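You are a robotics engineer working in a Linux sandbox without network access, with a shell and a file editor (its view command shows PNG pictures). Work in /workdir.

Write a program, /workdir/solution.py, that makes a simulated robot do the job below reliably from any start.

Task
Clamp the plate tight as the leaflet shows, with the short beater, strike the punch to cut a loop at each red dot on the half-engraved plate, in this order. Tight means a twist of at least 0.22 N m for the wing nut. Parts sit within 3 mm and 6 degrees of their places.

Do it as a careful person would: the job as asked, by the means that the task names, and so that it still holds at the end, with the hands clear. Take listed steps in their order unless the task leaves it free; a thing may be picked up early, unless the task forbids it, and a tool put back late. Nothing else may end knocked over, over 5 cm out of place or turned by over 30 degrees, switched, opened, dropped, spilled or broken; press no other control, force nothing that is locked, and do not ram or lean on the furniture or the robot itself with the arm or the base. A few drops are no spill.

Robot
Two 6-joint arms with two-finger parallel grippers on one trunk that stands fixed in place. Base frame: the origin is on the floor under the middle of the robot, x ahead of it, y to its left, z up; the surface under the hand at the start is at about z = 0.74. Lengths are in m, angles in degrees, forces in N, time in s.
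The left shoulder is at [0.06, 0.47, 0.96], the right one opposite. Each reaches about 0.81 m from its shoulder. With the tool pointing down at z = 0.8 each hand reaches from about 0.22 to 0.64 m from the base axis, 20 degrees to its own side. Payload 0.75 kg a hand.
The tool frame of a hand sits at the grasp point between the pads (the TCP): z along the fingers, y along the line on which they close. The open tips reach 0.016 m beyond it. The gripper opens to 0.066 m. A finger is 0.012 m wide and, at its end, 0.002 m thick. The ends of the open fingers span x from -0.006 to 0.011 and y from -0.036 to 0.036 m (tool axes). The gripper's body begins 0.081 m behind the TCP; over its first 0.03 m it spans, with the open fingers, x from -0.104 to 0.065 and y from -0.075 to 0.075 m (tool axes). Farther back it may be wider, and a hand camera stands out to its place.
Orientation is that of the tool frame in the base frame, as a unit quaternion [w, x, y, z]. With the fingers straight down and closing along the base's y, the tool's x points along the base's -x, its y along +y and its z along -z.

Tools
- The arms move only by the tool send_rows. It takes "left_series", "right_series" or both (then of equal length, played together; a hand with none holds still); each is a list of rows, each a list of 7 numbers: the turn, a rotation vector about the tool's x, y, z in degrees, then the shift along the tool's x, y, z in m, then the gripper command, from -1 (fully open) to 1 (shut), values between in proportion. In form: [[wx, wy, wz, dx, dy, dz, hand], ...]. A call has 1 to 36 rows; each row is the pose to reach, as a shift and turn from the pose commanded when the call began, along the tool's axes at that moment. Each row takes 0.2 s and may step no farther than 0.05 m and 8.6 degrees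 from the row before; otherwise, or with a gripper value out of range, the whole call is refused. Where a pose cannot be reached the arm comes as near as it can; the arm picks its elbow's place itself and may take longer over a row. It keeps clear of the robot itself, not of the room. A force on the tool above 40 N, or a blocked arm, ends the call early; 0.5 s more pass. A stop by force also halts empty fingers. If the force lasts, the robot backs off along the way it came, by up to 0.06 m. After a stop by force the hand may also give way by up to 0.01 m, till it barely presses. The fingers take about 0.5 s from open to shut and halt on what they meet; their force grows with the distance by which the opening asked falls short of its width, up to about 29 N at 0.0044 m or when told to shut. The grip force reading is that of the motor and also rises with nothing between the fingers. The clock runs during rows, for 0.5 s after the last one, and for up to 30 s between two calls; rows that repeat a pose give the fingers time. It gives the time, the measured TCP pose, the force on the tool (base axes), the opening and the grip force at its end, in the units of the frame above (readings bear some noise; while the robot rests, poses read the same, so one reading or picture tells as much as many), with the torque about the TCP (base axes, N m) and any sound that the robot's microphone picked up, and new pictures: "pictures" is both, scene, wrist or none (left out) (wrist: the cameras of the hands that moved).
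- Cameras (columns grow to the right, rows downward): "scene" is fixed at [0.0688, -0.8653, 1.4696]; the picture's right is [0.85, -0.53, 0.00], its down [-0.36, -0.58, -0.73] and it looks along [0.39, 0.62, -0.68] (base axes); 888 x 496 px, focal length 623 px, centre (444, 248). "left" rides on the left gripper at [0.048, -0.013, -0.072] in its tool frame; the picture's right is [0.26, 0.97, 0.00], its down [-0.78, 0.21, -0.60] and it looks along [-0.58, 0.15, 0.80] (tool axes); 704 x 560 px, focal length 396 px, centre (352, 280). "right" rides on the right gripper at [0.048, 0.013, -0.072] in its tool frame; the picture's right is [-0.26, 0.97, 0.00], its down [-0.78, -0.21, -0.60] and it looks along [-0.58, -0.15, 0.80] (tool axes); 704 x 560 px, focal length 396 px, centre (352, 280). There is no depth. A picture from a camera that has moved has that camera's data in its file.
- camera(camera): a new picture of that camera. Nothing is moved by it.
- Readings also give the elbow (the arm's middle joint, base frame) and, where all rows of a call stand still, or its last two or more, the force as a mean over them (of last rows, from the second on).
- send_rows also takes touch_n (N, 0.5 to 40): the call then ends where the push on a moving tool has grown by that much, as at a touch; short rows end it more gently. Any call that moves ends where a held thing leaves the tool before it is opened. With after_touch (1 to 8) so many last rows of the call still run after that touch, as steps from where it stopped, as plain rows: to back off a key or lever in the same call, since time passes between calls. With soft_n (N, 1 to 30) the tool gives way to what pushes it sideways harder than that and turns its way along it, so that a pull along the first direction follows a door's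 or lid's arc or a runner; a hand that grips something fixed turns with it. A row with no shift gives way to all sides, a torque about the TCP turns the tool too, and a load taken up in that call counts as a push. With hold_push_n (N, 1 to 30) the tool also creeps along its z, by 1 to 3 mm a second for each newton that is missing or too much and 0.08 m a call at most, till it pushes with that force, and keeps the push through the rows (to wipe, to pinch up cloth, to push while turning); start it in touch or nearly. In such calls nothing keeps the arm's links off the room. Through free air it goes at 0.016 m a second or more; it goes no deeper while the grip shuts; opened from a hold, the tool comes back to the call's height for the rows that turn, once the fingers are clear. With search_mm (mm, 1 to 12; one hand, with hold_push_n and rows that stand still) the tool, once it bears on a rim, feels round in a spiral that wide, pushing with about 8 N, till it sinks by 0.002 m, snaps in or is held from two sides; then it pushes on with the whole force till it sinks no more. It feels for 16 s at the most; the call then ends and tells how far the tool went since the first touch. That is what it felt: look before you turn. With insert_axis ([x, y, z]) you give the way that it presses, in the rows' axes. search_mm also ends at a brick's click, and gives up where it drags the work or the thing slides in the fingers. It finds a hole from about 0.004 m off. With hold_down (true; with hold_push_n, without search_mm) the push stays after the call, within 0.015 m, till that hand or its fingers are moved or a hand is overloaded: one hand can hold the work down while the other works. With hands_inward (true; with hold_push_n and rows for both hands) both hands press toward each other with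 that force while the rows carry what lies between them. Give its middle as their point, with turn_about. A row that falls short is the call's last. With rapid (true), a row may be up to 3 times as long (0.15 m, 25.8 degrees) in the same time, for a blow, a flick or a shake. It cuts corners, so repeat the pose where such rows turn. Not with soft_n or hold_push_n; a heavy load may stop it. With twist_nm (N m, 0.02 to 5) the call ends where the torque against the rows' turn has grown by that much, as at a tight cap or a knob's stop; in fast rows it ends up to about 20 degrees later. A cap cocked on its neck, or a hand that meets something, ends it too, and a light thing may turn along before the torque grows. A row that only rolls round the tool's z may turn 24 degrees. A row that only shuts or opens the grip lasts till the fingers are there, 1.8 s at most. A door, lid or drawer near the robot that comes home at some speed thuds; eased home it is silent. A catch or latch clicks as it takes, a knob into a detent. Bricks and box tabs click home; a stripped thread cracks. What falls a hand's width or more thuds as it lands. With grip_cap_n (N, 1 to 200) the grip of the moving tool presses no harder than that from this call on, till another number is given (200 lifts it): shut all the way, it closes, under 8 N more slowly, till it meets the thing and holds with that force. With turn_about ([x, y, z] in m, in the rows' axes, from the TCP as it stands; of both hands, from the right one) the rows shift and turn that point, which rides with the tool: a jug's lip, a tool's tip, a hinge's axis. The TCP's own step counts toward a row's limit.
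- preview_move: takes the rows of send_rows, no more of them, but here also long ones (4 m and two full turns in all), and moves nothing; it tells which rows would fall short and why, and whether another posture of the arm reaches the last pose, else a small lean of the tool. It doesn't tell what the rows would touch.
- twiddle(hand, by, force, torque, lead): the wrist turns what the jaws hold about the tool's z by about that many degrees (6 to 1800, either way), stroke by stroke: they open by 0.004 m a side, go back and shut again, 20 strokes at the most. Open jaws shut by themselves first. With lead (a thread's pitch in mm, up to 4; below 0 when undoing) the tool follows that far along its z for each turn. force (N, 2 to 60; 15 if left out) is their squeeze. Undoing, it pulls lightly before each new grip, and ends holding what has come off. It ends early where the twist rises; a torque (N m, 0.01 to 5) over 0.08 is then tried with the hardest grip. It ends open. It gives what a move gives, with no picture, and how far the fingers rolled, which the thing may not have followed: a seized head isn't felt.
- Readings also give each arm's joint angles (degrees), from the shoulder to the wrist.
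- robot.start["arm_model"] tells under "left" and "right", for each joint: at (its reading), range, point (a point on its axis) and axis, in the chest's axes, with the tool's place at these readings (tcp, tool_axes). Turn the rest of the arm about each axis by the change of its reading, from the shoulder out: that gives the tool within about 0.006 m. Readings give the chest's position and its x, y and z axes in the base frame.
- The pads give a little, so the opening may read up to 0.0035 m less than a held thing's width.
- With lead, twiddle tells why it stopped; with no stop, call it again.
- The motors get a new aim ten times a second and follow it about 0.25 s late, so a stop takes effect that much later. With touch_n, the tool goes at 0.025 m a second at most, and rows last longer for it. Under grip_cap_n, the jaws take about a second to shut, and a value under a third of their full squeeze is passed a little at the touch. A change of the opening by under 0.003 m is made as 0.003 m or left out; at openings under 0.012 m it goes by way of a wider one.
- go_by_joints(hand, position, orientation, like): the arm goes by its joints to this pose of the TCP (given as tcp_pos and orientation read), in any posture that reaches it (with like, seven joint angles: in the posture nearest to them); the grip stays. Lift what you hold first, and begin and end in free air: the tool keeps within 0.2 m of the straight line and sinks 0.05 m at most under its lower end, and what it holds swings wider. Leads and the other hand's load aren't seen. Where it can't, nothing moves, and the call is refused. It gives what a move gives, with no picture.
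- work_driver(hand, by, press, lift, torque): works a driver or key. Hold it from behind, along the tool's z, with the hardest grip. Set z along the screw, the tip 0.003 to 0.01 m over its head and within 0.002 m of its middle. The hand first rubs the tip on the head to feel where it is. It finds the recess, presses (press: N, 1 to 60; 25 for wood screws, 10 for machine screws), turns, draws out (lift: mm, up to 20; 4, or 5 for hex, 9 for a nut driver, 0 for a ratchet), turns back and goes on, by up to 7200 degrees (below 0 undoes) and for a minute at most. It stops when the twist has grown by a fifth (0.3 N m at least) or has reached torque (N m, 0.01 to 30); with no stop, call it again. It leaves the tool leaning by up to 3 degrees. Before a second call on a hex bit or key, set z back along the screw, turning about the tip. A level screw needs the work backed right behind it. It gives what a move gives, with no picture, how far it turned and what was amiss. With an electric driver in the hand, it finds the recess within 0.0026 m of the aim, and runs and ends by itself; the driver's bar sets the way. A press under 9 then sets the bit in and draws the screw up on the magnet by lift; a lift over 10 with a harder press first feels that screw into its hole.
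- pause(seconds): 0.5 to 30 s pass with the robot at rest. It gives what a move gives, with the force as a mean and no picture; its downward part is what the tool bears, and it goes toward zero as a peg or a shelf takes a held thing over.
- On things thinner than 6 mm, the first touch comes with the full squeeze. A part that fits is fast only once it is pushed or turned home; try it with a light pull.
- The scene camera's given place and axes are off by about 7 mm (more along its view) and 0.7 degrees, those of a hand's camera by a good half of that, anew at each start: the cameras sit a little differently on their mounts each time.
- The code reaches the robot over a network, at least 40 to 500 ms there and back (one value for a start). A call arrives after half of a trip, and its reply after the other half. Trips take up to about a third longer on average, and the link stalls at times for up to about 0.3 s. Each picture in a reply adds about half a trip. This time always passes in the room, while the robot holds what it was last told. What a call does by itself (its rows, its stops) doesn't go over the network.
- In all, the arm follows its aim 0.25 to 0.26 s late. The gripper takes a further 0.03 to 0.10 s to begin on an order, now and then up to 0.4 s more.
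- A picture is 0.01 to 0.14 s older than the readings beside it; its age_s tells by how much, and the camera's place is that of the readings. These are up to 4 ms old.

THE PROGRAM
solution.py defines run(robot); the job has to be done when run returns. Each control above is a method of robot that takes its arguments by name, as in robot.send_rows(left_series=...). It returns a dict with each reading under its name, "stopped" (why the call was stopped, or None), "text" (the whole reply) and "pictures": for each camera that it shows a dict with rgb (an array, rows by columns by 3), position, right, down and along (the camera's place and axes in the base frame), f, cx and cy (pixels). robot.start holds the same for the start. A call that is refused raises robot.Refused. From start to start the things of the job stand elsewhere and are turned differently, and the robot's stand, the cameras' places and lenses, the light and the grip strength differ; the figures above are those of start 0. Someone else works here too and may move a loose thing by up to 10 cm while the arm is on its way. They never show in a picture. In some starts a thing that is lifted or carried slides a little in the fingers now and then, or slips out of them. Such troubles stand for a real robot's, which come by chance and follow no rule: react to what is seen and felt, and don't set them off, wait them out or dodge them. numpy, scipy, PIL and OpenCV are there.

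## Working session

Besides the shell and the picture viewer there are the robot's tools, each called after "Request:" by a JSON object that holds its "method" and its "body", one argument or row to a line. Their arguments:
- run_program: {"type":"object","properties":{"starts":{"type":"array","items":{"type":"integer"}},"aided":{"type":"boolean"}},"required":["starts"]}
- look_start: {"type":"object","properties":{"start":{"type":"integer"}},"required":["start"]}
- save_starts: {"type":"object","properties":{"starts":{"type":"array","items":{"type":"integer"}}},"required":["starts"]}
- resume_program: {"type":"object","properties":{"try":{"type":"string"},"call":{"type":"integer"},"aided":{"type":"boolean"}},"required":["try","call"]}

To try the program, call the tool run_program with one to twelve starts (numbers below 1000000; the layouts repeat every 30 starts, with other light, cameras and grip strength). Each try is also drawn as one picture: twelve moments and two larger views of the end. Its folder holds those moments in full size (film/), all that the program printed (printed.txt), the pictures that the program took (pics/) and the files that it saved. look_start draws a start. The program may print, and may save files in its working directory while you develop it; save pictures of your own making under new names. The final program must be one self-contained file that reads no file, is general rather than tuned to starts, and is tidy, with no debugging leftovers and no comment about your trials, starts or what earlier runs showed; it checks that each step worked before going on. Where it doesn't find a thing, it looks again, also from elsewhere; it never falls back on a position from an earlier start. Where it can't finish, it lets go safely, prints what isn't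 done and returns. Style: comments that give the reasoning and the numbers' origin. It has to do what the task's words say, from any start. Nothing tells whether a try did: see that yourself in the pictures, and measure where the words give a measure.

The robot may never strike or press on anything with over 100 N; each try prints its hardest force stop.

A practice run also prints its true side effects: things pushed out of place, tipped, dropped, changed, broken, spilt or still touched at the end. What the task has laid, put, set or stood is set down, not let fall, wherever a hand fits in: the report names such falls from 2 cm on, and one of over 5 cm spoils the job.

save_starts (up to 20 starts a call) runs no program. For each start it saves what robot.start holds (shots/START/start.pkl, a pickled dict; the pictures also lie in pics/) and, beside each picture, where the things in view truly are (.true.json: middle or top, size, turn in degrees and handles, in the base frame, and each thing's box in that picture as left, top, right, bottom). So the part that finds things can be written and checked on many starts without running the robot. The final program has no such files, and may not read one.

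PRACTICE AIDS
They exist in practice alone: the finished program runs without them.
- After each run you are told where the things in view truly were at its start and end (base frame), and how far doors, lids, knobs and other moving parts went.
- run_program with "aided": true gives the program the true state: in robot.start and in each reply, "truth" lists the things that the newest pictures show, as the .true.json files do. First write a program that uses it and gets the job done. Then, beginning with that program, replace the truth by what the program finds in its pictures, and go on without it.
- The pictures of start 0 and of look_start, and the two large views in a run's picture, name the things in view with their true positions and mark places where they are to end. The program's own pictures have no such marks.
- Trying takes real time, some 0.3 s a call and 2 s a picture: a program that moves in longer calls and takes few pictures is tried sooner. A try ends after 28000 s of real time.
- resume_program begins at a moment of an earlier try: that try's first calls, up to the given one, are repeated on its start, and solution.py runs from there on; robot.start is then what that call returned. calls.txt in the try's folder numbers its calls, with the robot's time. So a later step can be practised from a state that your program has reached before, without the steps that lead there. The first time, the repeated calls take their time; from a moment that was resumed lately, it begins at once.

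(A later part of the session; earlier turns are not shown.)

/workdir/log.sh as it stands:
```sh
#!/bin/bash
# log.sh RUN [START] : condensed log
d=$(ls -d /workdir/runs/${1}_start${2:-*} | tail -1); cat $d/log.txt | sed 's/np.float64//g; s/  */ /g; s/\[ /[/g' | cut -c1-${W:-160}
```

```bash
cd /workdir; for s in 123 133 136 138 140 142 145 146 148; do echo "== $s"; W=150 ./log.sh 071 $s | grep "\] blow\|STOP\|\] aside\|\] tip" | sed 's/ y[-0-9.]* t[0-9]*//g' | cut -c1-125 | tail -13; done
```

```text
== 123
[1474 2699s] aside 0.8808 [13.52 22.25 123.04 80.95 64.62 38.6 ] 4.73
[1484 2717s] tip m0.84/43 0 [-0.91 1.45 0. ] 0.676 [0.87 -0.57 -1.25] [-3.2 5.9 5.7] [0. 0. 0.] [-48.4 26. 80.6] #159
[1494 2730s] tip m0.89/44 0 [1.19 -0.89 -0. ] 0.379 [1.34 -0.41 0.09] [-0.4 1.6 1.8] [1.79 -2.02 -1.25] [-45.4 24. 80.6] #161
[1504 2743s] tip m0.88/42 0 [0.9 -0.07 0. ] 0.3346 [0.8 -0.22 0.05] [-2.6 3.2 4.2] [1.93 -1.54 -1.15] [-45.4 25. 80.6] #163
[1509 2756s] blow 0 0.058 6.889 61.56 [-44.4 25. 80.6] [-0.3 2.3 25.6]
[1510 2758s] aside 0.5629 [12.11 23.84 108.35 77.81 32.64 72.35] 3.207
[1521 2779s] tip m0.76/41 0 [-0.2 0.51 0. ] 0.6112 [0.69 -0.39 -0.01] [-3.9 6.5 5.3] [1.83 -1.69 -1.11] [-52.2 1. 80.6] #167
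[1526 2792s] blow 1 0.058 8.222 103.7 [-50.2 1. 80.6] [-0.3 2.3 25.6]
[1527 2794s] aside 0.3972 [7.51 41.48 81.75 62.05 59.65 69.61] 1.554
[1539 2812s] tip m0.67/52 0 [-0.77 0.04 0. ] 0.2539 [0.09 0.13 -0.13] [-4.4 8.4 5.4] [2.72 -2.59 -1.12] [-45.1 -22. 80.6] #17
[1544 2826s] blow 2 0.058 15.89 108.3 [-45.1 -22. 80.6] [-0.3 2.3 25.6]
== 133
[1379 2459s] aside -1.806 [32.7 51.27 46. 42.63 96.65 70.76] 0.6664
[1390 2478s] tip m0.78/23 0 [-0.43 2.1 0. ] 0.9286 [1.23 0.31 -0.54] [-2.5 3.9 5.8] [0. 0. 0.] [-52. 15.8 80.7] #148
[1399 2489s] tip m0.78/23 0 [1.07 0.1 0. ] 1.487 [1.17 -0.57 0.07] [-2.1 4.3 7.4] [1.66 -1.8 -0.54] [-52. 13.8 80.7] #150
[1404 2504s] blow 0 0.058 0 0 [-51. 13.8 80.7] [-1. -6.4 25.7]
[1416 2519s] tip m0.82/28 0 [0.92 -1.06 -0. ] 0.9493 [1.72 -0.15 0.01] [-3.6 4.1 7.8] [1.76 -2.47 -0.46] [-50. 12.8 80.7] #15
[1424 2529s] tip m0.76/29 0 [0.68 1.3 -0. ] 0.9041 [0.45 1.39 -0.06] [-1.4 2.1 7.1] [2.56 -1.56 -0.45] [-50. 14.8 80.7] #156
[1431 2537s] tip m0.80/30 0 [0.4 -1.43 -0. ] 0.8812 [0.23 -1.16 0.07] [-3.3 5.2 7.3] [2.32 -1.46 -0.51] [-51. 12.8 80.7] #158
[1436 2551s] blow 0 0.068 0 0 [-50. 11.8 80.7] [-1. -5.4 25.7]
[1444 2562s] tip m0.81/26 0 [-0.21 0.95 0. ] 1.414 [0.52 0.22 -0.43] [-0.9 0.8 6.2] [2.16 -1.19 -0.44] [-52. 15.8 80.7] #162
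[1449 2575s] blow 0 0.078 0 0 [-52. 15.8 80.7] [-1. -5.4 25.7]
[1459 2588s] tip m0.85/26 0 [0.92 -1.78 -0. ] 0.985 [1.4 -1.33 0.33] [-2.4 5.3 6.6] [2.88 -1.91 -0.87] [-50. 11.8 80.7] #166
[1467 2598s] tip m0.79/29 0 [-0.18 0.98 -0. ] 0.6507 [-0.53 1. -0.05] [0. 1.4 6. ] [3.36 -1.46 -0.54] [-50. 15.8 80.7] #168
[1472 2611s] blow 0 0.078 0 0 [-51. 15.8 80.7] [-0. -5.4 25.7]
== 136
[1424 2689s] tip m0.65/37 0 [1.51 0.02 0. ] 0.561 [1.33 -0.39 0.1 ] [-4.8 5.9 5.2] [1.99 -4.1 -2.89] [-42.3 23. 80.9] #151
[1431 2698s] tip m0.59/37 0 [-1.02 -0.08 -0. ] 0.4764 [-0.54 0.77 -0.06] [-2.2 4.7 6.7] [1.81 -4.51 -2.78] [-44.3 24. 80.9] #
[1436 2711s] blow 0 0.068 0.3333 0.3333 [-44.3 23. 80.9] [1.9 1.3 25.9]
[1446 2725s] tip m0.60/35 0 [0.07 1.58 0. ] 1.35 [0.24 0.93 -0.02] [0.7 0.1 5.5] [2.29 -3.67 -2.85] [-44.3 25. 80.9] #157
[1458 2740s] tip m0.60/35 0 [0.3 -1.5 -0. ] 0.4414 [0.41 -0.99 -0.11] [-2.2 3. 5.6] [2.46 -4.32 -2.87] [-42.3 22. 80.9] #159
[1468 2754s] tip m0.63/30 0 [0.58 2.05 0. ] 1.513 [0.7 1.26 0.04] [-1. 2.6 5.2] [2.57 -3.81 -2.98] [-43.3 24. 80.9] #161
[1478 2767s] tip m0.56/32 0 [-0.03 -0.56 -0. ] 2.013 [0.03 -0.37 0.1 ] [0.3 1.7 5.5] [2.69 -4.6 -2.94] [-44.3 24. 80.9] #163
[1483 2780s] blow 0 0.078 0.1111 0.3333 [-44.3 24. 80.9] [1.9 1.3 25.9]
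[1490 2790s] tip m0.53/38 0 [0.44 -2.96 -0. ] 1.399 [0.64 -1.77 -0.31] [-5.5 7.8 5.6] [2.75 -4.41 -2.85] [-42.3 23. 80.9] #16
[1499 2801s] tip m0.62/34 0 [0.48 2.23 0. ] 0.8971 [0.64 1.4 -0.18] [-3. 2.7 4.7] [2.95 -3.23 -3.16] [-41.3 26. 80.9] #169
[1507 2811s] tip m0.56/36 0 [1.13 -2.63 0. ] 0.6891 [0.79 -2.36 0.17] [-5.9 8.9 6.7] [3.11 -4.06 -3.34] [-41.2 21. 80.9] #171
[1515 2822s] tip m0.55/33 0 [1.19 1.03 0. ] 0.9066 [1.56 0.49 0.12] [-1.3 3.1 2.6] [2.77 -3.78 -3.17] [-40.3 24. 80.9] #173
[1520 2835s] blow 0 0.078 0.1111 0.1111 [-39.3 24. 80.9] [1.9 1.3 25.9]
== 138
[1305 2648s] aside -0.1961 [30.84 38.79 78.22 57.54 40.78 94.97] 1.109
[1315 2672s] tip m0.67/46 0 [0.11 0.15 0. ] 0.1341 [0.81 -0.32 -1.13] [-3.5 7.7 5. ] [0. 0. 0.] [-46.8 18.5 80.7] #143
[1320 2687s] blow 0 0.058 17.56 136.8 [-45.8 17.5 80.7] [-0.1 -4. 25.7]
[1321 2689s] aside 0.5295 [30.43 22.84 118.57 124.9 25.72 37.75] 3.596
[1333 2712s] tip m0.78/45 0 [0.86 0.7 0. ] 0.5647 [1.21 -0.19 -0.27] [-2.7 6.8 5.2] [0.7 -0.47 -1.13] [-51.1 -4.5 80.7] #147
[1338 2726s] blow 1 0.058 15.11 130.6 [-50.1 -5.5 80.7] [-0.1 -4. 25.7]
[1339 2728s] aside -0.02341 [21.6 32.67 101.18 86.94 39.75 60.15] 2.433
[1348 2744s] tip m0.72/46 0 [-0.11 0.14 0. ] 0.8687 [1.18 0.12 0.28] [-2.1 7.4 4.6] [1.06 -1.36 -1.41] [-44.3 -28.6 80.7] #15
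[1353 2758s] blow 2 0.058 15.56 135.9 [-43.3 -28.6 80.7] [-0.1 -4. 25.7]
== 140
[968 1566s] aside 0.5396 [7.28 29.68 121.83 74.04 79.29 28.65] 4.752
[980 1586s] tip m0.68/44 0 [0.26 -0.65 -0. ] 0.3612 [1.1 0.07 -1.29] [-1.2 3.2 4.1] [0. 0. 0.] [-46.6 23.1 80.6] #125
[985 1599s] blow 0 0.058 4.333 95.78 [-44.6 23.1 80.6] [-0.8 -1.2 25.6]
[986 1601s] aside 0.4831 [16.67 17.46 121.66 83.02 30.01 64.53] 4.355
[994 1616s] tip m0.84/44 0 [0.19 -0.96 0. ] 0.9338 [0.75 -1.85 -0.25] [-1.1 3. 3.6] [0.84 0.72 -1.29] [-52.8 -0.8 80.6] #129
[999 1629s] blow 1 0.058 7.222 107.1 [-51.8 -0.8 80.6] [0.2 -1.2 25.6]
[1000 1631s] aside 0.308 [13.28 28.66 99.05 56.96 48.8 75.14] 2.83
[1009 1644s] tip m0.59/51 0 [1.46 -1.53 -0. ] 0.9554 [0.92 -1.58 -0.52] [-2.6 9.2 4.7] [1.39 -0.17 -1.53] [-46. -23.9 80.6] #
[1018 1654s] tip m0.59/49 0 [0.27 0.41 0. ] 0.7398 [0.89 0.39 -0.03] [-3. 10.2 6.5] [0.85 -0.22 -2.05] [-47. -22.9 80.6] #135
[1023 1666s] blow 2 0.058 25.44 133.2 [-45. -22.9 80.6] [0.2 -1.2 25.6]
== 142
[1249 2252s] tip m0.67/52 0 [0.23 -0.4 -0. ] 1.11 [0.91 0.43 -0.17] [-1.4 1.7 5.3] [1.14 -1.71 -3.36] [-41.9 23.6 81. ] #146
[1251 2260s] STOP stopped in row 6 (right hand): the arm was blocked; the commanded pose is now the measured one
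[1255 2268s] blow 0 0.058 0 2.333 [-41.9 23.6 81. ] [2.1 2.6 26. ]
[1267 2285s] tip m0.85/53 0 [1.94 -1.47 0. ] 1.724 [1.71 -1.87 -0.08] [-0.9 0.3 5.4] [1.82 -0.88 -3.53] [-40.9 22.6 81. ] #15
[1276 2296s] tip m0.77/53 0 [0.79 -0.7 -0. ] 1.248 [1.16 -0.02 -0.04] [-0.1 1.2 6.2] [1.59 -1.28 -3.61] [-41.9 23.6 81. ] #15
[1278 2304s] STOP stopped in row 6 (right hand): the arm was blocked; the commanded pose is now the measured one
[1282 2313s] blow 0 0.068 0 0 [-40.9 24.6 81. ] [2.1 2.6 26. ]
[1293 2327s] tip m0.54/52 0 [0.49 0.26 0. ] 1.034 [0.98 0.46 0.03] [-2.6 4.2 5.4] [1.95 -0.6 -3.65] [-41.9 24.6 81. ] #156
[1295 2334s] STOP stopped in row 6 (right hand): the arm was blocked; the commanded pose is now the measured one
[1299 2343s] blow 0 0.078 0 0 [-41.9 23.6 81. ] [2.1 2.6 26. ]
[1308 2355s] tip m0.62/53 0 [0.2 0.37 -0. ] 1.171 [0.85 1.56 0.08] [-1.3 2.5 6.8] [2.44 -0.4 -3.62] [-41.9 25.6 81. ] #160
[1310 2362s] STOP stopped in row 6 (right hand): the force on the tool passed its limit at 40 N (the readings are from after 
[1314 2370s] blow 0 0.078 0 0 [-41.9 25.6 81. ] [2.1 2.6 26. ]
== 145
[1322 2230s] aside 0.1411 [25.96 27.46 107.29 68.83 71. 48.69] 3.695
[1332 2248s] tip m0.80/41 0 [-0.14 -2.6 -0. ] 0.314 [0.89 -1.07 -1.97] [-1.8 6.6 4.4] [0. 0. 0.] [-48. 22.1 80.9] #144
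[1341 2258s] tip m0.83/41 0 [0.07 0.27 0. ] 1.296 [0.11 0.19 -0.21] [-0.7 1.1 6.9] [1.03 1.53 -1.97] [-49. 25.1 80.9] #146
[1346 2271s] blow 0 0.058 1.222 108.8 [-48. 25.1 80.9] [-2.1 1. 25.9]
[1347 2273s] aside 0.5011 [29.4 21.28 129.88 97.8 58.56 31.45] 4.955
[1358 2290s] tip m0.93/40 0 [0.16 1.34 0. ] 0.7697 [0.53 -0. 0.34] [-1.8 4.1 6.1] [1.07 1.45 -2.18] [-53.1 1.1 80.9] #150
[1365 2298s] tip m0.93/41 0 [0.51 0.37 -0. ] 0.3917 [0.47 0.35 0.12] [-1.5 5.8 6.9] [1.44 0.11 -1.84] [-54.1 1.1 80.9] #152
[1370 2311s] blow 1 0.058 0 57.11 [-53.1 0.1 80.9] [-2.1 1. 25.9]
[1371 2313s] aside 0.6309 [19.14 44.6 78.01 69.51 60.34 67.78] 1.221
[1381 2330s] tip m0.68/71 0 [-1.46 -1.37 0. ] 0.2287 [0.32 -0.51 -0.13] [-2.5 6.7 6.3] [1.4 0.09 -1.72] [-48.1 -22.9 80.9] #1
[1390 2340s] tip m0.72/75 0 [1.29 1.13 0. ] 0.3803 [1.44 0.52 0.07] [-1.6 1.1 5.5] [3.18 0.96 -1.85] [-45.1 -20.9 80.9] #158
[1398 2349s] tip m0.78/73 0 [0.7 -0.86 0. ] 0.5216 [0.88 -0.22 -0.2 ] [-0.4 4.3 5.1] [3.34 0.34 -1.78] [-46.1 -22.9 80.9] #16
[1403 2362s] blow 2 0.058 17.33 130.8 [-46.1 -22.9 80.9] [-2.1 1. 25.9]
== 146
[1580 2685s] aside -0.1158 [41.74 34.75 123.15 131.35 66.64 14.08] 3.634
[1589 2704s] tip m0.86/43 0 [-0.09 0.66 0. ] 0.6877 [0.46 0.33 -1.15] [-0.5 3.2 4. ] [0. 0. 0.] [-48.1 22.3 80.6] #173
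[1591 2712s] STOP stopped in row 6 (right hand): the arm was blocked; the commanded pose is now the measured one
[1595 2721s] blow 0 0.058 0 7.333 [-47.1 22.3 80.6] [0. -0.4 25.6]
[1605 2734s] tip m0.86/44 0 [-0.01 0.92 0. ] 1.746 [0.43 0.6 -0.1 ] [-2.4 2.9 7.1] [0.55 -0.33 -1.15] [-49.1 22.3 80.6] #177
[1607 2741s] STOP stopped in row 6 (right hand): the arm was blocked; the commanded pose is now the measured one
[1611 2750s] blow 0 0.068 0 3 [-49.1 22.3 80.6] [0. -0.4 25.6]
[1624 2764s] tip m0.81/42 0 [0.42 0.36 -0. ] 0.9544 [0.76 0.59 -0.05] [-1.3 2.5 5.6] [0.99 -0.65 -1.25] [-46.1 21.3 80.6] #18
[1626 2772s] STOP stopped in row 6 (right hand): the force on the tool passed its limit at 40 N (the readings are from after 
[1630 2782s] blow 0 0.078 0 0.4444 [-45.1 21.3 80.6] [0. -0.4 25.6]
[1641 2795s] tip m0.82/44 0 [0.98 0.32 0. ] 0.2314 [0.94 0.03 -0.06] [-2.4 3.8 6.9] [1.33 -0.41 -1.3 ] [-46.1 21.3 80.6] #185
[1643 2803s] STOP stopped in row 6 (right hand): the arm was blocked; the commanded pose is now the measured one
[1647 2813s] blow 0 0.078 0 1.222 [-45.1 21.3 80.6] [0. -0.4 25.6]
== 148
[1645 3130s] aside -0.006277 [30.31 29.22 84.1 37.54 50.91 -74.8 ] 2.091
[1656 3148s] tip m0.84/32 0 [0.59 -0.47 -0. ] 1.156 [1.32 0.13 -0.59] [-1.8 5.1 6.4] [5.5 1.86 -2.06] [-51.5 3.6 80.7] #194
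[1661 3162s] blow 1 0.058 6.556 1.333 [-50.5 3.6 80.7] [1.5 1.7 25.7]
[1670 3176s] tip m0.39/31 -18 [-14.74 7.97 0. ] 16.62 [0.34 -0.12 -0.5 ] [0.3 -0.2 3.3] [6.23 2.46 -2.65] [-52.5 4.6 80.7] #1
[1681 3192s] tip m0.48/31 -18 [-14.06 7.97 0. ] 17.51 [1.03 -0.1 -0.75] [-0.5 2.9 6.6] [6.23 2.46 -2.65] [-50.5 3.6 80.7] #20
[1690 3206s] tip m0.38/32 -18 [-14.48 9.01 0. ] 16.97 [0.56 1.2 -0.64] [-0.5 1.1 5.5] [6.23 2.46 -2.65] [-51.5 5.6 80.7] #202
[1699 3220s] tip m0.34/32 -18 [-14.27 8.87 -0. ] 16.05 [0.39 1.47 -0.65] [-2.1 6.5 8. ] [6.23 2.46 -2.65] [-53.5 5.6 80.7] #2
[1707 3232s] tip m0.34/32 -18 [-14.66 7.23 0. ] 17.46 [0.6 0.15 -0.66] [-2.4 5.4 5.3] [6.23 2.46 -2.65] [-51.5 4.6 80.7] #206
[1717 3247s] tip m0.35/31 -18 [-15.02 8.19 0. ] 16.48 [1.02 0.66 -0.58] [-1.8 2.3 6.7] [6.23 2.46 -2.65] [-51.5 5.6 80.7] #20
[1726 3260s] tip m0.32/31 -18 [-15.32 6.49 0. ] 16.87 [1.48 -0.99 -0.88] [-0.9 2.9 5.2] [6.23 2.46 -2.65] [-51.5 3.6 80.7] #2
[1735 3274s] tip m0.40/30 -18 [-16.18 9.83 0. ] 16.39 [0.77 1.02 -0.83] [-2.1 4.8 4.9] [6.23 2.46 -2.65] [-52.5 5.6 80.7] #21
[1745 3289s] tip m0.47/30 -18 [-15.86 7.94 0. ] 16.86 [1.29 0.46 -1. ] [-2.5 5.9 7.5] [6.23 2.46 -2.65] [-51.5 4.6 80.7] #214
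[1754 3302s] tip m0.45/31 -18 [-16.33 9.17 -0. ] 16.93 [-0.17 2.34 -1.12] [0.1 0.4 7.9] [6.23 2.46 -2.65] [-52.5 6.6 80.7] #2
```

```bash
cd /workdir; ls; wc -l src/*; cat log.sh; cat build.sh
```

```text
__pycache__
build.sh
log.sh
old
pics
runs
shots
solution.py
src
start0
tmp
tools_montage.py
   208 src/10_kin.py
   190 src/20_shapes.py
   222 src/30_vision.py
   253 src/40_arm.py
   120 src/50_calib.py
   230 src/55_search.py
   310 src/60_plan.py
    53 src/65_places.py
   224 src/70_shop.py
   315 src/75_handle.py
   119 src/78_build.py
   277 src/80_screw.py
   366 src/85_strike.py
    37 src/90_run.py
     5 src/dev_a.py
     5 src/dev_b.py
    19 src/dev_c.py
    24 src/dev_close.py
    16 src/dev_d.py
    25 src/dev_e.py
    13 src/dev_f.py
    20 src/dev_g.py
    17 src/dev_h.py
    14 src/dev_k.py
    29 src/dev_p.py
    23 src/dev_r.py
    33 src/dev_survey.py
    36 src/dev_t.py
    15 src/dev_u.py
   111 src/dev_util.py
  3329 total
#!/bin/bash
# log.sh RUN [START] : condensed log
d=$(ls -d /workdir/runs/${1}_start${2:-*} | tail -1); cat $d/log.txt | sed 's/np.float64//g; s/  */ /g; s/\[ /[/g' | cut -c1-${W:-160}
#!/bin/bash
# build.sh [dev files...]
cd /workdir; cat src/[0-9]*.py > solution.py
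if [ $# -gt 0 ]; then cat src/dev_util.py >> solution.py; for f in "$@"; do cat src/dev_$f.py >> solution.py; done; fi
cat src/[0-9]*.py src/dev_util.py > tmp/sol.py
python3 -m py_compile solution.py && echo built $(wc -l < solution.py)
```

```bash
cd /workdir; cat src/85_strike.py; cat src/90_run.py
```

```text
# ----------------------------------------------------------------------------------------------
# Striking the punch. One hand holds it from the side, well under its head. The other holds the
# beater at its balance and strikes with the thick end; between blows it stands aside, and its
# camera tells where the tip is and what has become of the dot.
# ----------------------------------------------------------------------------------------------

KINDS["punch"] = Kind("punch", PUNCH, 0.1, 11.6,
                      [(pinch((0, 0, z), 0, p, 6), abs(p - 74) / 15 + (z - 60) / 15)
                       for p in (68, 74, 80) for z in (60, 66, 72)], ROUND, play=((4, 0.5, 0.8), (1, 1.5, 1)))
KINDS["punch"].wide = 45 * MM                   # its head and its lean in the stand must pass too
# Off the table it can be taken only with the very ends of the fingers.
FALLEN_PUNCH = Kind("punch", PUNCH, 0.1, 12, [(pinch((0, 0, 75), 0, p, d), abs(p - 70) / 15 + (d - 11) / 2)
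                                              for p in (55, 62, 70, 78) for d in (11, 12.5)], ROUND)
KINDS["beater"] = Kind("beater", BEATER, 0.3, 46,
                       [(pinch((x, 0, 19), yaw, p, 4), steep(p) + abs(x - 16) / 12)
                        for p in PITCHES[:-3] for x in (10, 16, 22) for yaw in (0, 180)], np.eye(4),
                       play=((8, 2, 2), (1, 6, 1)))
KINDS["beater"].held_shape = BEATER.plain(2.5)
PUNCH_IN_GLARE = PUNCH.plain(1.2)
PUNCH_LENGTH = PUNCH.corners[:, 2].max()
FACE = turn(1, 90) @ shift(-125 * MM, 0, -21 * MM)      # the beater as it stands on its thick end
SWING = 0.16                                    # height from which it strikes


def plan_strikes(shop, punch, beater, dots, holding=None):
    """The moves that take punch and beater, unless `holding` has taken the punch already.
    Each ends at the turn in which the tool is held over the dots."""
    holder = holding.side if holding else shop.nearest_arm(punch.middle).side
    striker = SIDES[holder == SIDES[0]]
    starts = {thing: start_station(shop, thing, shop.terrain(thing)) for thing in (punch, beater)}
    skin = np.concatenate([cover(solid, 8 * MM) for solid in BEATER.solids])

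    def moves(thing, side, costs):
        """From the costs at the dots, by grip and turn: the moves, the cheapest first."""
        kind, start, k = KINDS[thing.name], starts[thing], SIDES.index(side)
        costs = costs + (start.costs[k] + kind.grip_costs)[:, None]
        for grip, spin in zip(*np.unravel_index(np.argsort(costs, None), costs.shape)):
            yield SimpleNamespace(kind=kind, side=side, grip=kind.grips[grip], cost=costs[grip, spin],
                                  start=start.poses[start.choice[k, grip]], end=ROUND[spin])

    def striking(holding, dot):
        """What each grip and turn of the beater costs with the other hand holding the punch on a dot."""
        q = ik(holder, shift(dot) @ holding.end @ holding.grip)
        terrain = Terrain(shop.standing(punch, beater) + arm_shapes(holder, q, holding.kind.width))
        kind, heads = KINDS["beater"], shift(dot + PUNCH_LENGTH * EZ) @ ROUND @ FACE
        costs = pose_costs(striker, heads @ kind.grips[:, None], terrain, (kind.width,), kind.mass, SWING)
        # The beater itself has to pass that hand too, the more widely the better.
        for aside, cost in ((0, np.inf), (5, 1), (10, 0.4)):
            swayed = (shift(circle(aside * MM, 0, n=6))[:, None] @ heads).reshape(-1, 4, 4)
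            costs += np.where(terrain.gap(terrain.wide, swayed, skin).reshape(6, -1).min(0) < 2 * MM, cost, 0)
        return costs

    kind = KINDS["punch"]
    tools = shift(dots)[:, None, None] @ ROUND @ kind.grips[:, None]
    costs = pose_costs(holder, tools, shop.terrain(punch, beater), (kind.width,), kind.mass, 0.07).max(0)
    best, best_cost = None, np.inf
    for first in [holding] if holding else itertools.islice(moves(punch, holder, costs), 12):
        if first.cost < best_cost - 0.5:
            second = next(moves(beater, striker, np.max([striking(first, dot) for dot in dots], 0)))
            if first.cost + second.cost < best_cost:
                best, best_cost = (first, second), first.cost + second.cost
    if best is None:
        raise Failed("the hands do not reach the dots with punch and beater")
    return best


def pale_lines(view, dot, others):
    """Square millimetres of thin pale lines within 16 mm of a dot. Fresh cuts are bluer than brass."""
    chart = Chart(dot[:2] - 0.02, dot[:2] + 0.02, dot[2], MM / 3)
    F, seen = chart.lay(view)
    seen &= ~view.hidden(chart.points.reshape(-1, 3), others, 0).reshape(seen.shape)
    blue = np.where(seen, F @ np.array([1, -1 / 3, -2 / 3]), 9).astype(np.float32)
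    lines = (cv2.morphologyEx(blue, cv2.MORPH_TOPHAT, disc(5)) > 0.3) & seen
    return (lines & (np.linalg.norm(chart.points - dot, axis=-1) < 16 * MM)).sum() / 9


def sight_stand(shop, arm, tool=None):
    """Sees where the punch's stand is now, from near a tool pose or else from above; gives the views."""
    stand, = shop.named("stand")
    for attempt in range(3):
        if tool is None:
            views = shop.peek(arm, stand.middle + 0.06 * EZ, 0.15, -60, 10)
        else:
            shop.travel(arm, lookout(shop, arm, stand, shift(pos(stand.pose)) @ tool, shop.terrain()))
            views = [arm.look()]
        fit = refit(shop, views, stand)
        dbg("stand", stand, *views, fit, (pos(fit.pose) - pos(stand.pose)) * 1e3)
        if fit.match > 0.45:
            stand.pose = fit.pose
            return views
        shop.find_again(stand)
    raise Failed("the punch's stand is not seen clearly")


def find_punch(shop, punch):
    """Looks for the punch in its stand, and else wherever it may have fallen."""
    stand, = shop.named("stand")
    last, punch.pose = punch.pose, stand.pose @ shift(PUNCH_IN_STAND * EZ)
    views = sight_stand(shop, shop.nearest_arm(stand.middle))
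    punch.pose = stand.pose @ shift(PUNCH_IN_STAND * EZ)
    fit = refit(shop, views, punch)
    dbg("punch in stand?", punch, *views, fit)
    if fit.match < 0.4:
        punch.pose = shift(pos(last)) @ turn(1, 90)
        shop.find_again(punch)


def return_punch(hold, pose):
    """Stands the punch in its stand, turned as in this pose."""
    shop, arm, punch = hold.shop, hold.arm, hold.thing
    shop.end_waiting()
    upright = shift(PUNCH_IN_STAND * EZ) @ turn(2, heading(pose[:3, 0]))
    sight_stand(shop, arm, upright @ hold.grip)
    seat = shift(pos(shop.named("stand")[0].pose)) @ upright
    depth = STAND.corners[:, 2].max() - PUNCH_IN_STAND
    for attempt in range(4):
        hold.carry(shift((depth + 0.015) * EZ) @ seat)
        view = arm.look()
        fit = hold.measure(view)
        dbg("punch over stand", punch, view, fit)
        arm.descend(hold.line_up(shift((depth - 8 * MM) * EZ) @ seat, 0.015, MM))
        if hold.above(seat) < depth - 4 * MM:
            break
        arm.rise(0.015, 0.006)
        hold.settled = hold.grip
    else:
        raise Failed("the punch does not go into its stand")
    arm.follow(arm.line(arm.tool, shift(1.5 * MM * EZ) @ seat @ hold.grip, 0.005), 0.004)
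    dbg("in stand", (pos(hold.pose) - pos(seat)) * 1e3, arm.force)
    hold.release(0.002)
    arm.set_grip(KINDS["punch"].wide)
    arm.follow(arm.line(arm.tool, arm.tool @ shift(0, 0, -0.035)), 0.01)
    punch.pose = seat
    view = arm.look()
    fit = refit(shop, [view], punch)
    dbg("punch back", punch, view, fit)
    if fit.match < 0.4:
        raise Moved(punch)


def pick_up_punch(shop, punch):
    """Takes the punch from where it has fallen to its stand."""
    kind, terrain = FALLEN_PUNCH, shop.terrain(punch)
    seat = shop.named("stand")[0].pose @ shift(PUNCH_IN_STAND * EZ)
    for attempt in range(3):
        move = Move(kind, *(Station(kind, T, terrain, (kind.width, kind.wide)) for T in (punch.pose, seat)))
        dbg("pick up", move.side, move.cost)
        hold = np.isfinite(move.cost) and take(shop, punch, move)
        if hold:
            return return_punch(hold, move.end)
    raise Failed("no hand can pick up the punch")


class Chasing:
    """Both hands at work on the clamped plate."""

    def __init__(self, shop):
        self.shop = shop
        self.plate, self.stand = shop.named("plate")[0], shop.named("stand")[0]
        self.tools = shop.named("punch")[0], shop.named("beater")[0]
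        self.dots = apply(self.plate.pose, DOTS)
        self.uncut = list(range(len(DOTS)))
        self.blank = np.full(len(DOTS), np.inf)  # how much pale line each dot had before the blows
        self.holding = self.striking = None     # the plans for punch and beater
        self.home = None                        # where the beater was first taken, till it is back
        self.post = None                        # the posture in which the striking arm stands aside
        self.bias = np.zeros(3)                 # where the holding arm must aim, less where the dot is

    @property
    def punch(self):
        return self.shop.hold_on(self.tools[0])

    @property
    def beater(self):
        return self.shop.hold_on(self.tools[1])

    def take_punch(self):
        shop, punch = self.shop, self.tools[0]
        for attempt in range(4):
            if self.punch:
                return
            # A second view from the side tells how far away the slim punch is.
            views = sight_stand(shop, shop.nearest_arm(self.stand.middle))
            punch.pose = self.stand.pose @ shift(PUNCH_IN_STAND * EZ)
            self.holding = plan_strikes(shop, *self.tools, self.dots)[0]
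            take(shop, punch, self.holding, 0.05, views)
        raise Failed("the punch could not be taken")

    def take_beater(self):
        shop, beater = self.shop, self.tools[1]
        for attempt in range(4):
            if self.beater:
                self.home = self.beater.origin if self.home is None else self.home
                return
            self.striking = plan_strikes(shop, *self.tools, self.dots, self.holding)[1]
            take(shop, beater, self.striking)
        raise Failed("the beater could not be taken")

    def return_beater(self):
        if self.home is not None:
            self.take_beater()
            set_down(self.beater, self.home)
            self.home = None

    def mind_punch(self, *poses):
        """Makes the holding arm an obstacle for the other, as it is and with the punch at these poses."""
        hold, arm = self.punch, self.punch.arm
        self.shop.waiting, self.shop.in_the_way = arm, []
        for q in [arm.q] + [ik(arm.side, T @ hold.grip) for T in poses]:
            self.shop.in_the_way += arm_shapes(arm.side, q, arm.opening) + [(PUNCH, fk(arm.side, q) @ inv(hold.grip))]

    def screens(self):
        """What may hide the punch or the plate from the striking hand's camera."""
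        return self.shop.solids(self.plate.middle, self.plate) + [
            (solid, T) for shape, T in self.shop.in_the_way if shape is not PUNCH for solid in shape.solids]

    def aside(self, dot):
        """A posture of the striking arm from which its camera sees the tip on a dot, past the beater."""
        shop, hold, n = self.shop, self.beater, 12000
        arm, terrain = hold.arm, shop.terrain()
        # Random turns of the hand, each with the dot at a random place in the upper part of the picture.
        yaw, lean, pitch, u, v, distance = shop.rng.uniform((-70, -35, -90, -0.75, -0.55, 0.13),
                                                            (70, 35, 90, 0.75, 0.1, 0.26), (n, 6)).T
        axes = turn(2, yaw) @ self.striking.end @ FACE @ self.striking.grip @ turn(0, lean) @ turn(1, pitch)
        sight = arm.mount @ shift(distance[:, None] * unit(np.c_[u, v, np.ones(n)]))
        tools = shift(dot - pos(axes @ sight)) @ axes
        marks = dot + np.r_[circle(20, 3, n=8), circle(7, 20, n=6), circle(7, 40, n=6), circle(7, 60, n=6)] * MM
        view, seen = imagined(arm, np.eye(4), arm.opening), apply(inv(tools), marks).reshape(-1, 3)
        clear = view.inside(view.project(seen), 20) & ~view.hidden(seen, [(s, inv(hold.grip)) for s in BEATER.solids], 3 * MM)
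        clear, eyes = clear.reshape(n, -1), pos(tools @ arm.mount)
        # Seen from straight above, the plate mirrors the ceiling lights.
        q = ik(arm.side, tools)
        far = abs(q - ik(arm.side, shift(dot + PUNCH_LENGTH * EZ) @ self.striking.end @ FACE @ hold.grip)).max(1)
        reserve = lifting_reserve(arm.side, q, arm.load)
        scores = (3 * clear.mean(1) - 5 * distance - abs(angle_between(eyes - dot, EZ) - 50) / 25 - (far / 90) ** 2
                  - (2 * np.maximum(1.2 - reserve, 0)) ** 2 - np.where((joint_room(q) < 3) | (reserve < 0.4), np.inf, 0))
        others, skin = self.screens(), hand_skin(arm, arm.opening)
        best, best_score = None, -np.inf
        for k in np.argsort(-scores):
            if scores[k] <= best_score:
                break
            if terrain.gap(terrain.wide, tools[k:k + 1], skin)[0] > 0.015:
                hidden = imagined(arm, tools[k], arm.opening).hidden(marks, others, 3 * MM)
                score = scores[k] - 3 * (hidden & clear[k]).mean() - 2 * (hidden | ~clear[k])[:8].mean()
                if score > best_score:
                    best, best_score = q[k], score
        if best is None:
            raise Failed("there is no view of the punch's tip")
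        dbg("aside", best_score, best, lifting_reserve(arm.side, best, arm.load))
        return best

    def watch(self, k):
        """A picture from aside, with the place of dot k as it shows there and what may hide things."""
        hold = self.beater
        if abs(hold.arm.q - self.post).max() > 3:
            self.shop.travel(hold.arm, self.post)
        view = hold.arm.look()
        held = hold.measure(view)
        others = self.screens() + [(solid, hold.pose) for solid in BEATER.solids]
        fit = fit_shape([view], PLATE, self.plate.pose, freedom([2, 2, 1], [0.4] * 3), (10, 7, 5, 3, 3), others)
        dbg("watch", view, (BEATER, held), (PLATE, fit), (pos(fit.pose) - pos(self.plate.pose)) * 1e3,
            untwist(self.striking.grip @ inv(hold.grip)) * ([1e3] * 3 + [57.3] * 3))
        return view, apply(fit.pose, DOTS)[k] if fit.match > 0.4 else self.dots[k], others

    def stand_punch(self, k):
        """Stands the punch on dot k."""
        hold, arm = self.punch, self.punch.arm
        view = arm.look()
        fit = hold.measure(view, ())
        dbg("punch", view, (PUNCH, fit), untwist(self.holding.grip @ inv(hold.grip)) * ([1e3] * 3 + [57.3] * 3))
        for attempt in range(10):
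            goal = shift(self.dots[k] + self.bias) @ self.holding.end
            arm.descend(hold.line_up(goal, 10 * MM), 3 * MM)
            # The tip is on the plate when the hand no longer follows the shoulder's command.
            for _ in range(4):
                before = hold.above(goal)
                arm.ease([arm.dipped(arm.aim, 3 * MM)], 0.003)
                dbg("lower", before * 1e3, hold.above(goal) * 1e3)
                if before - hold.above(goal) < 1.3 * MM:
                    break
            self.mind_punch()
            view, dot, others = self.watch(k)
            for pivot in (0, 6, -6, 12, -12, 18, -18):
                grip = hold.grip @ turn(1, pivot)
                guess = shift(dot - self.dots[k] - self.bias) @ arm.tool @ inv(grip)
                guess[2, 3] = dot[2]
                fit = fit_shape([view], PUNCH_IN_GLARE, guess, freedom([4, 4, 0.2], [1, 1, 0.01]), (14, 9, 6, 4, 3, 3), others)
                if fit.match > (0.55 if pivot else 0.45):
                    if pivot:
                        hold.grip = hold.settled = grip
                    break
            miss = (pos(fit.pose) - dot) * [1, 1, 0]
            dbg("tip", view, (PUNCH, fit), pivot, miss * 1e3, angle_between(fit.pose[:3, 2], EZ), (pos(hold.pose) - pos(goal)) * 1e3, arm.force, self.bias * 1e3, tru(self.shop, self.beater.arm, 'punch'))
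            if fit.match > 0.45 and not pivot:
                self.bias = pos(hold.pose) - self.dots[k] - miss
                if np.linalg.norm(miss) < (1.3 + 0.15 * attempt) * MM:
                    self.blank[k] = min(self.blank[k], pale_lines(view, dot, others))
                    return
            arm.rise(10 * MM, 0.006)
        raise Failed("the punch does not come to stand on its dot")

    def blow(self, beyond):
        """One blow, by the shoulder alone. The arm trails its command by a quarter of a second, so the
        command goes some way beyond the punch's head for the beater to be at speed when it gets there."""
        hold, arm = self.beater, self.beater.arm
        head = shift(pos(self.punch.pose @ shift(PUNCH_LENGTH * EZ)) - self.bias) @ self.striking.end @ FACE
        touch = posture(arm.side, head @ hold.grip, arm.q)
        top = arm.dipped(touch, -SWING)
        self.shop.travel(arm, top)
        depths = [beyond - 0.138, beyond, beyond, beyond - 0.07, -0.06]     # 0.138 is nearly a rapid row's limit
        with contextlib.suppress(Stopped):      # the blow has landed all the same
            arm.drive(top, [arm.dipped(touch, depth) for depth in depths], 0.15, rapid=True)
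        if arm.reply["stopped"]: dbg("STOP", arm.reply["stopped"])
        arm.follow([top], 0.03)

    def cut(self, k):
        """Strikes, harder each time, till a loop shows round dot k."""
        goal = shift(self.dots[k] + self.bias) @ self.holding.end
        self.mind_punch(goal, shift(0.02 * EZ) @ goal)
        self.post = self.aside(self.dots[k])
        self.shop.travel(self.beater.arm, self.post)
        for beyond in (0.058, 0.068, 0.078, 0.078):
            self.stand_punch(k)
            self.blow(beyond)
            lines = pale_lines(*self.watch(k))
            dbg("blow", k, beyond, self.blank[k], lines, tru(self.shop, self.beater.arm, 'punch'), tru(self.shop, self.beater.arm, 'plate'))
            # A loop covers 85 to 130 square millimetres, the edge of the one next to it under 20.
            if lines - self.blank[k] > 35:
                self.uncut.remove(k)
            self.punch.arm.rise(0.015, 0.006)
            self.mind_punch()
            if k not in self.uncut:
                return
        raise Failed("the blows cut no loop")

    def work(self):
        """Goes on from wherever the work stands."""
        shop, (punch, beater) = self.shop, self.tools
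        if not (self.punch or shop.in_stand(punch)):
            self.return_beater()
            pick_up_punch(shop, punch)
        if self.uncut:
            self.take_punch()
            self.punch.carry(shift(self.dots[self.uncut[0]] + 0.03 * EZ) @ self.holding.end)
            self.mind_punch()
            self.take_beater()
            while self.uncut:
                self.cut(self.uncut[0])
        self.return_beater()
        if self.punch:
            return_punch(self.punch, self.punch.origin)

    def finish(self):
        shop, missing = self.shop, []
        for attempt in range(10):
            try:
                shop.end_waiting()
                while missing:
                    (find_punch if missing[0].name == "punch" else Shop.find_again)(shop, missing[0])
                    missing.pop(0)
                return self.work()
            except (Lost, Stopped) as trouble:
                missing += get_clear(shop, trouble)
        raise Failed("punch and beater keep slipping or catching")


# ----------------------------------------------------------------------------------------------
# The job
# ----------------------------------------------------------------------------------------------

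def let_go(shop):
    """Puts back whatever the hands hold, and takes them out of the way."""
    for arm in sorted(2 * list(shop.arms.values()), key=lambda arm: arm is shop.waiting):
        try:
            if arm.hold and arm.hold.thing.name == "punch":
                return_punch(arm.hold, arm.hold.origin)
            elif arm.hold:
                put_back(arm.hold)
            shop.park(arm)
        except Failed as trouble:
            get_clear(shop, trouble)


def run(robot):
    shop, places = Shop(robot), leaflet_places()
    to_do = ["put the clamp together", "tighten the wing nuts", "cut the loops and put the tools back"]
    try:
        shop.survey()
        fetch_early(shop, places)
        for place in places:
            fit_part(shop, place)
        to_do.pop(0)
        tighten_clamp(shop, places)
        to_do.pop(0)
        Chasing(shop).finish()
        to_do.pop(0)
    except Failed as trouble:
        dbg("GIVE UP", trouble)
        note("giving up:", trouble)
    let_go(shop)
    note("not done: " + "; ".join(to_do) if to_do else "done")
```

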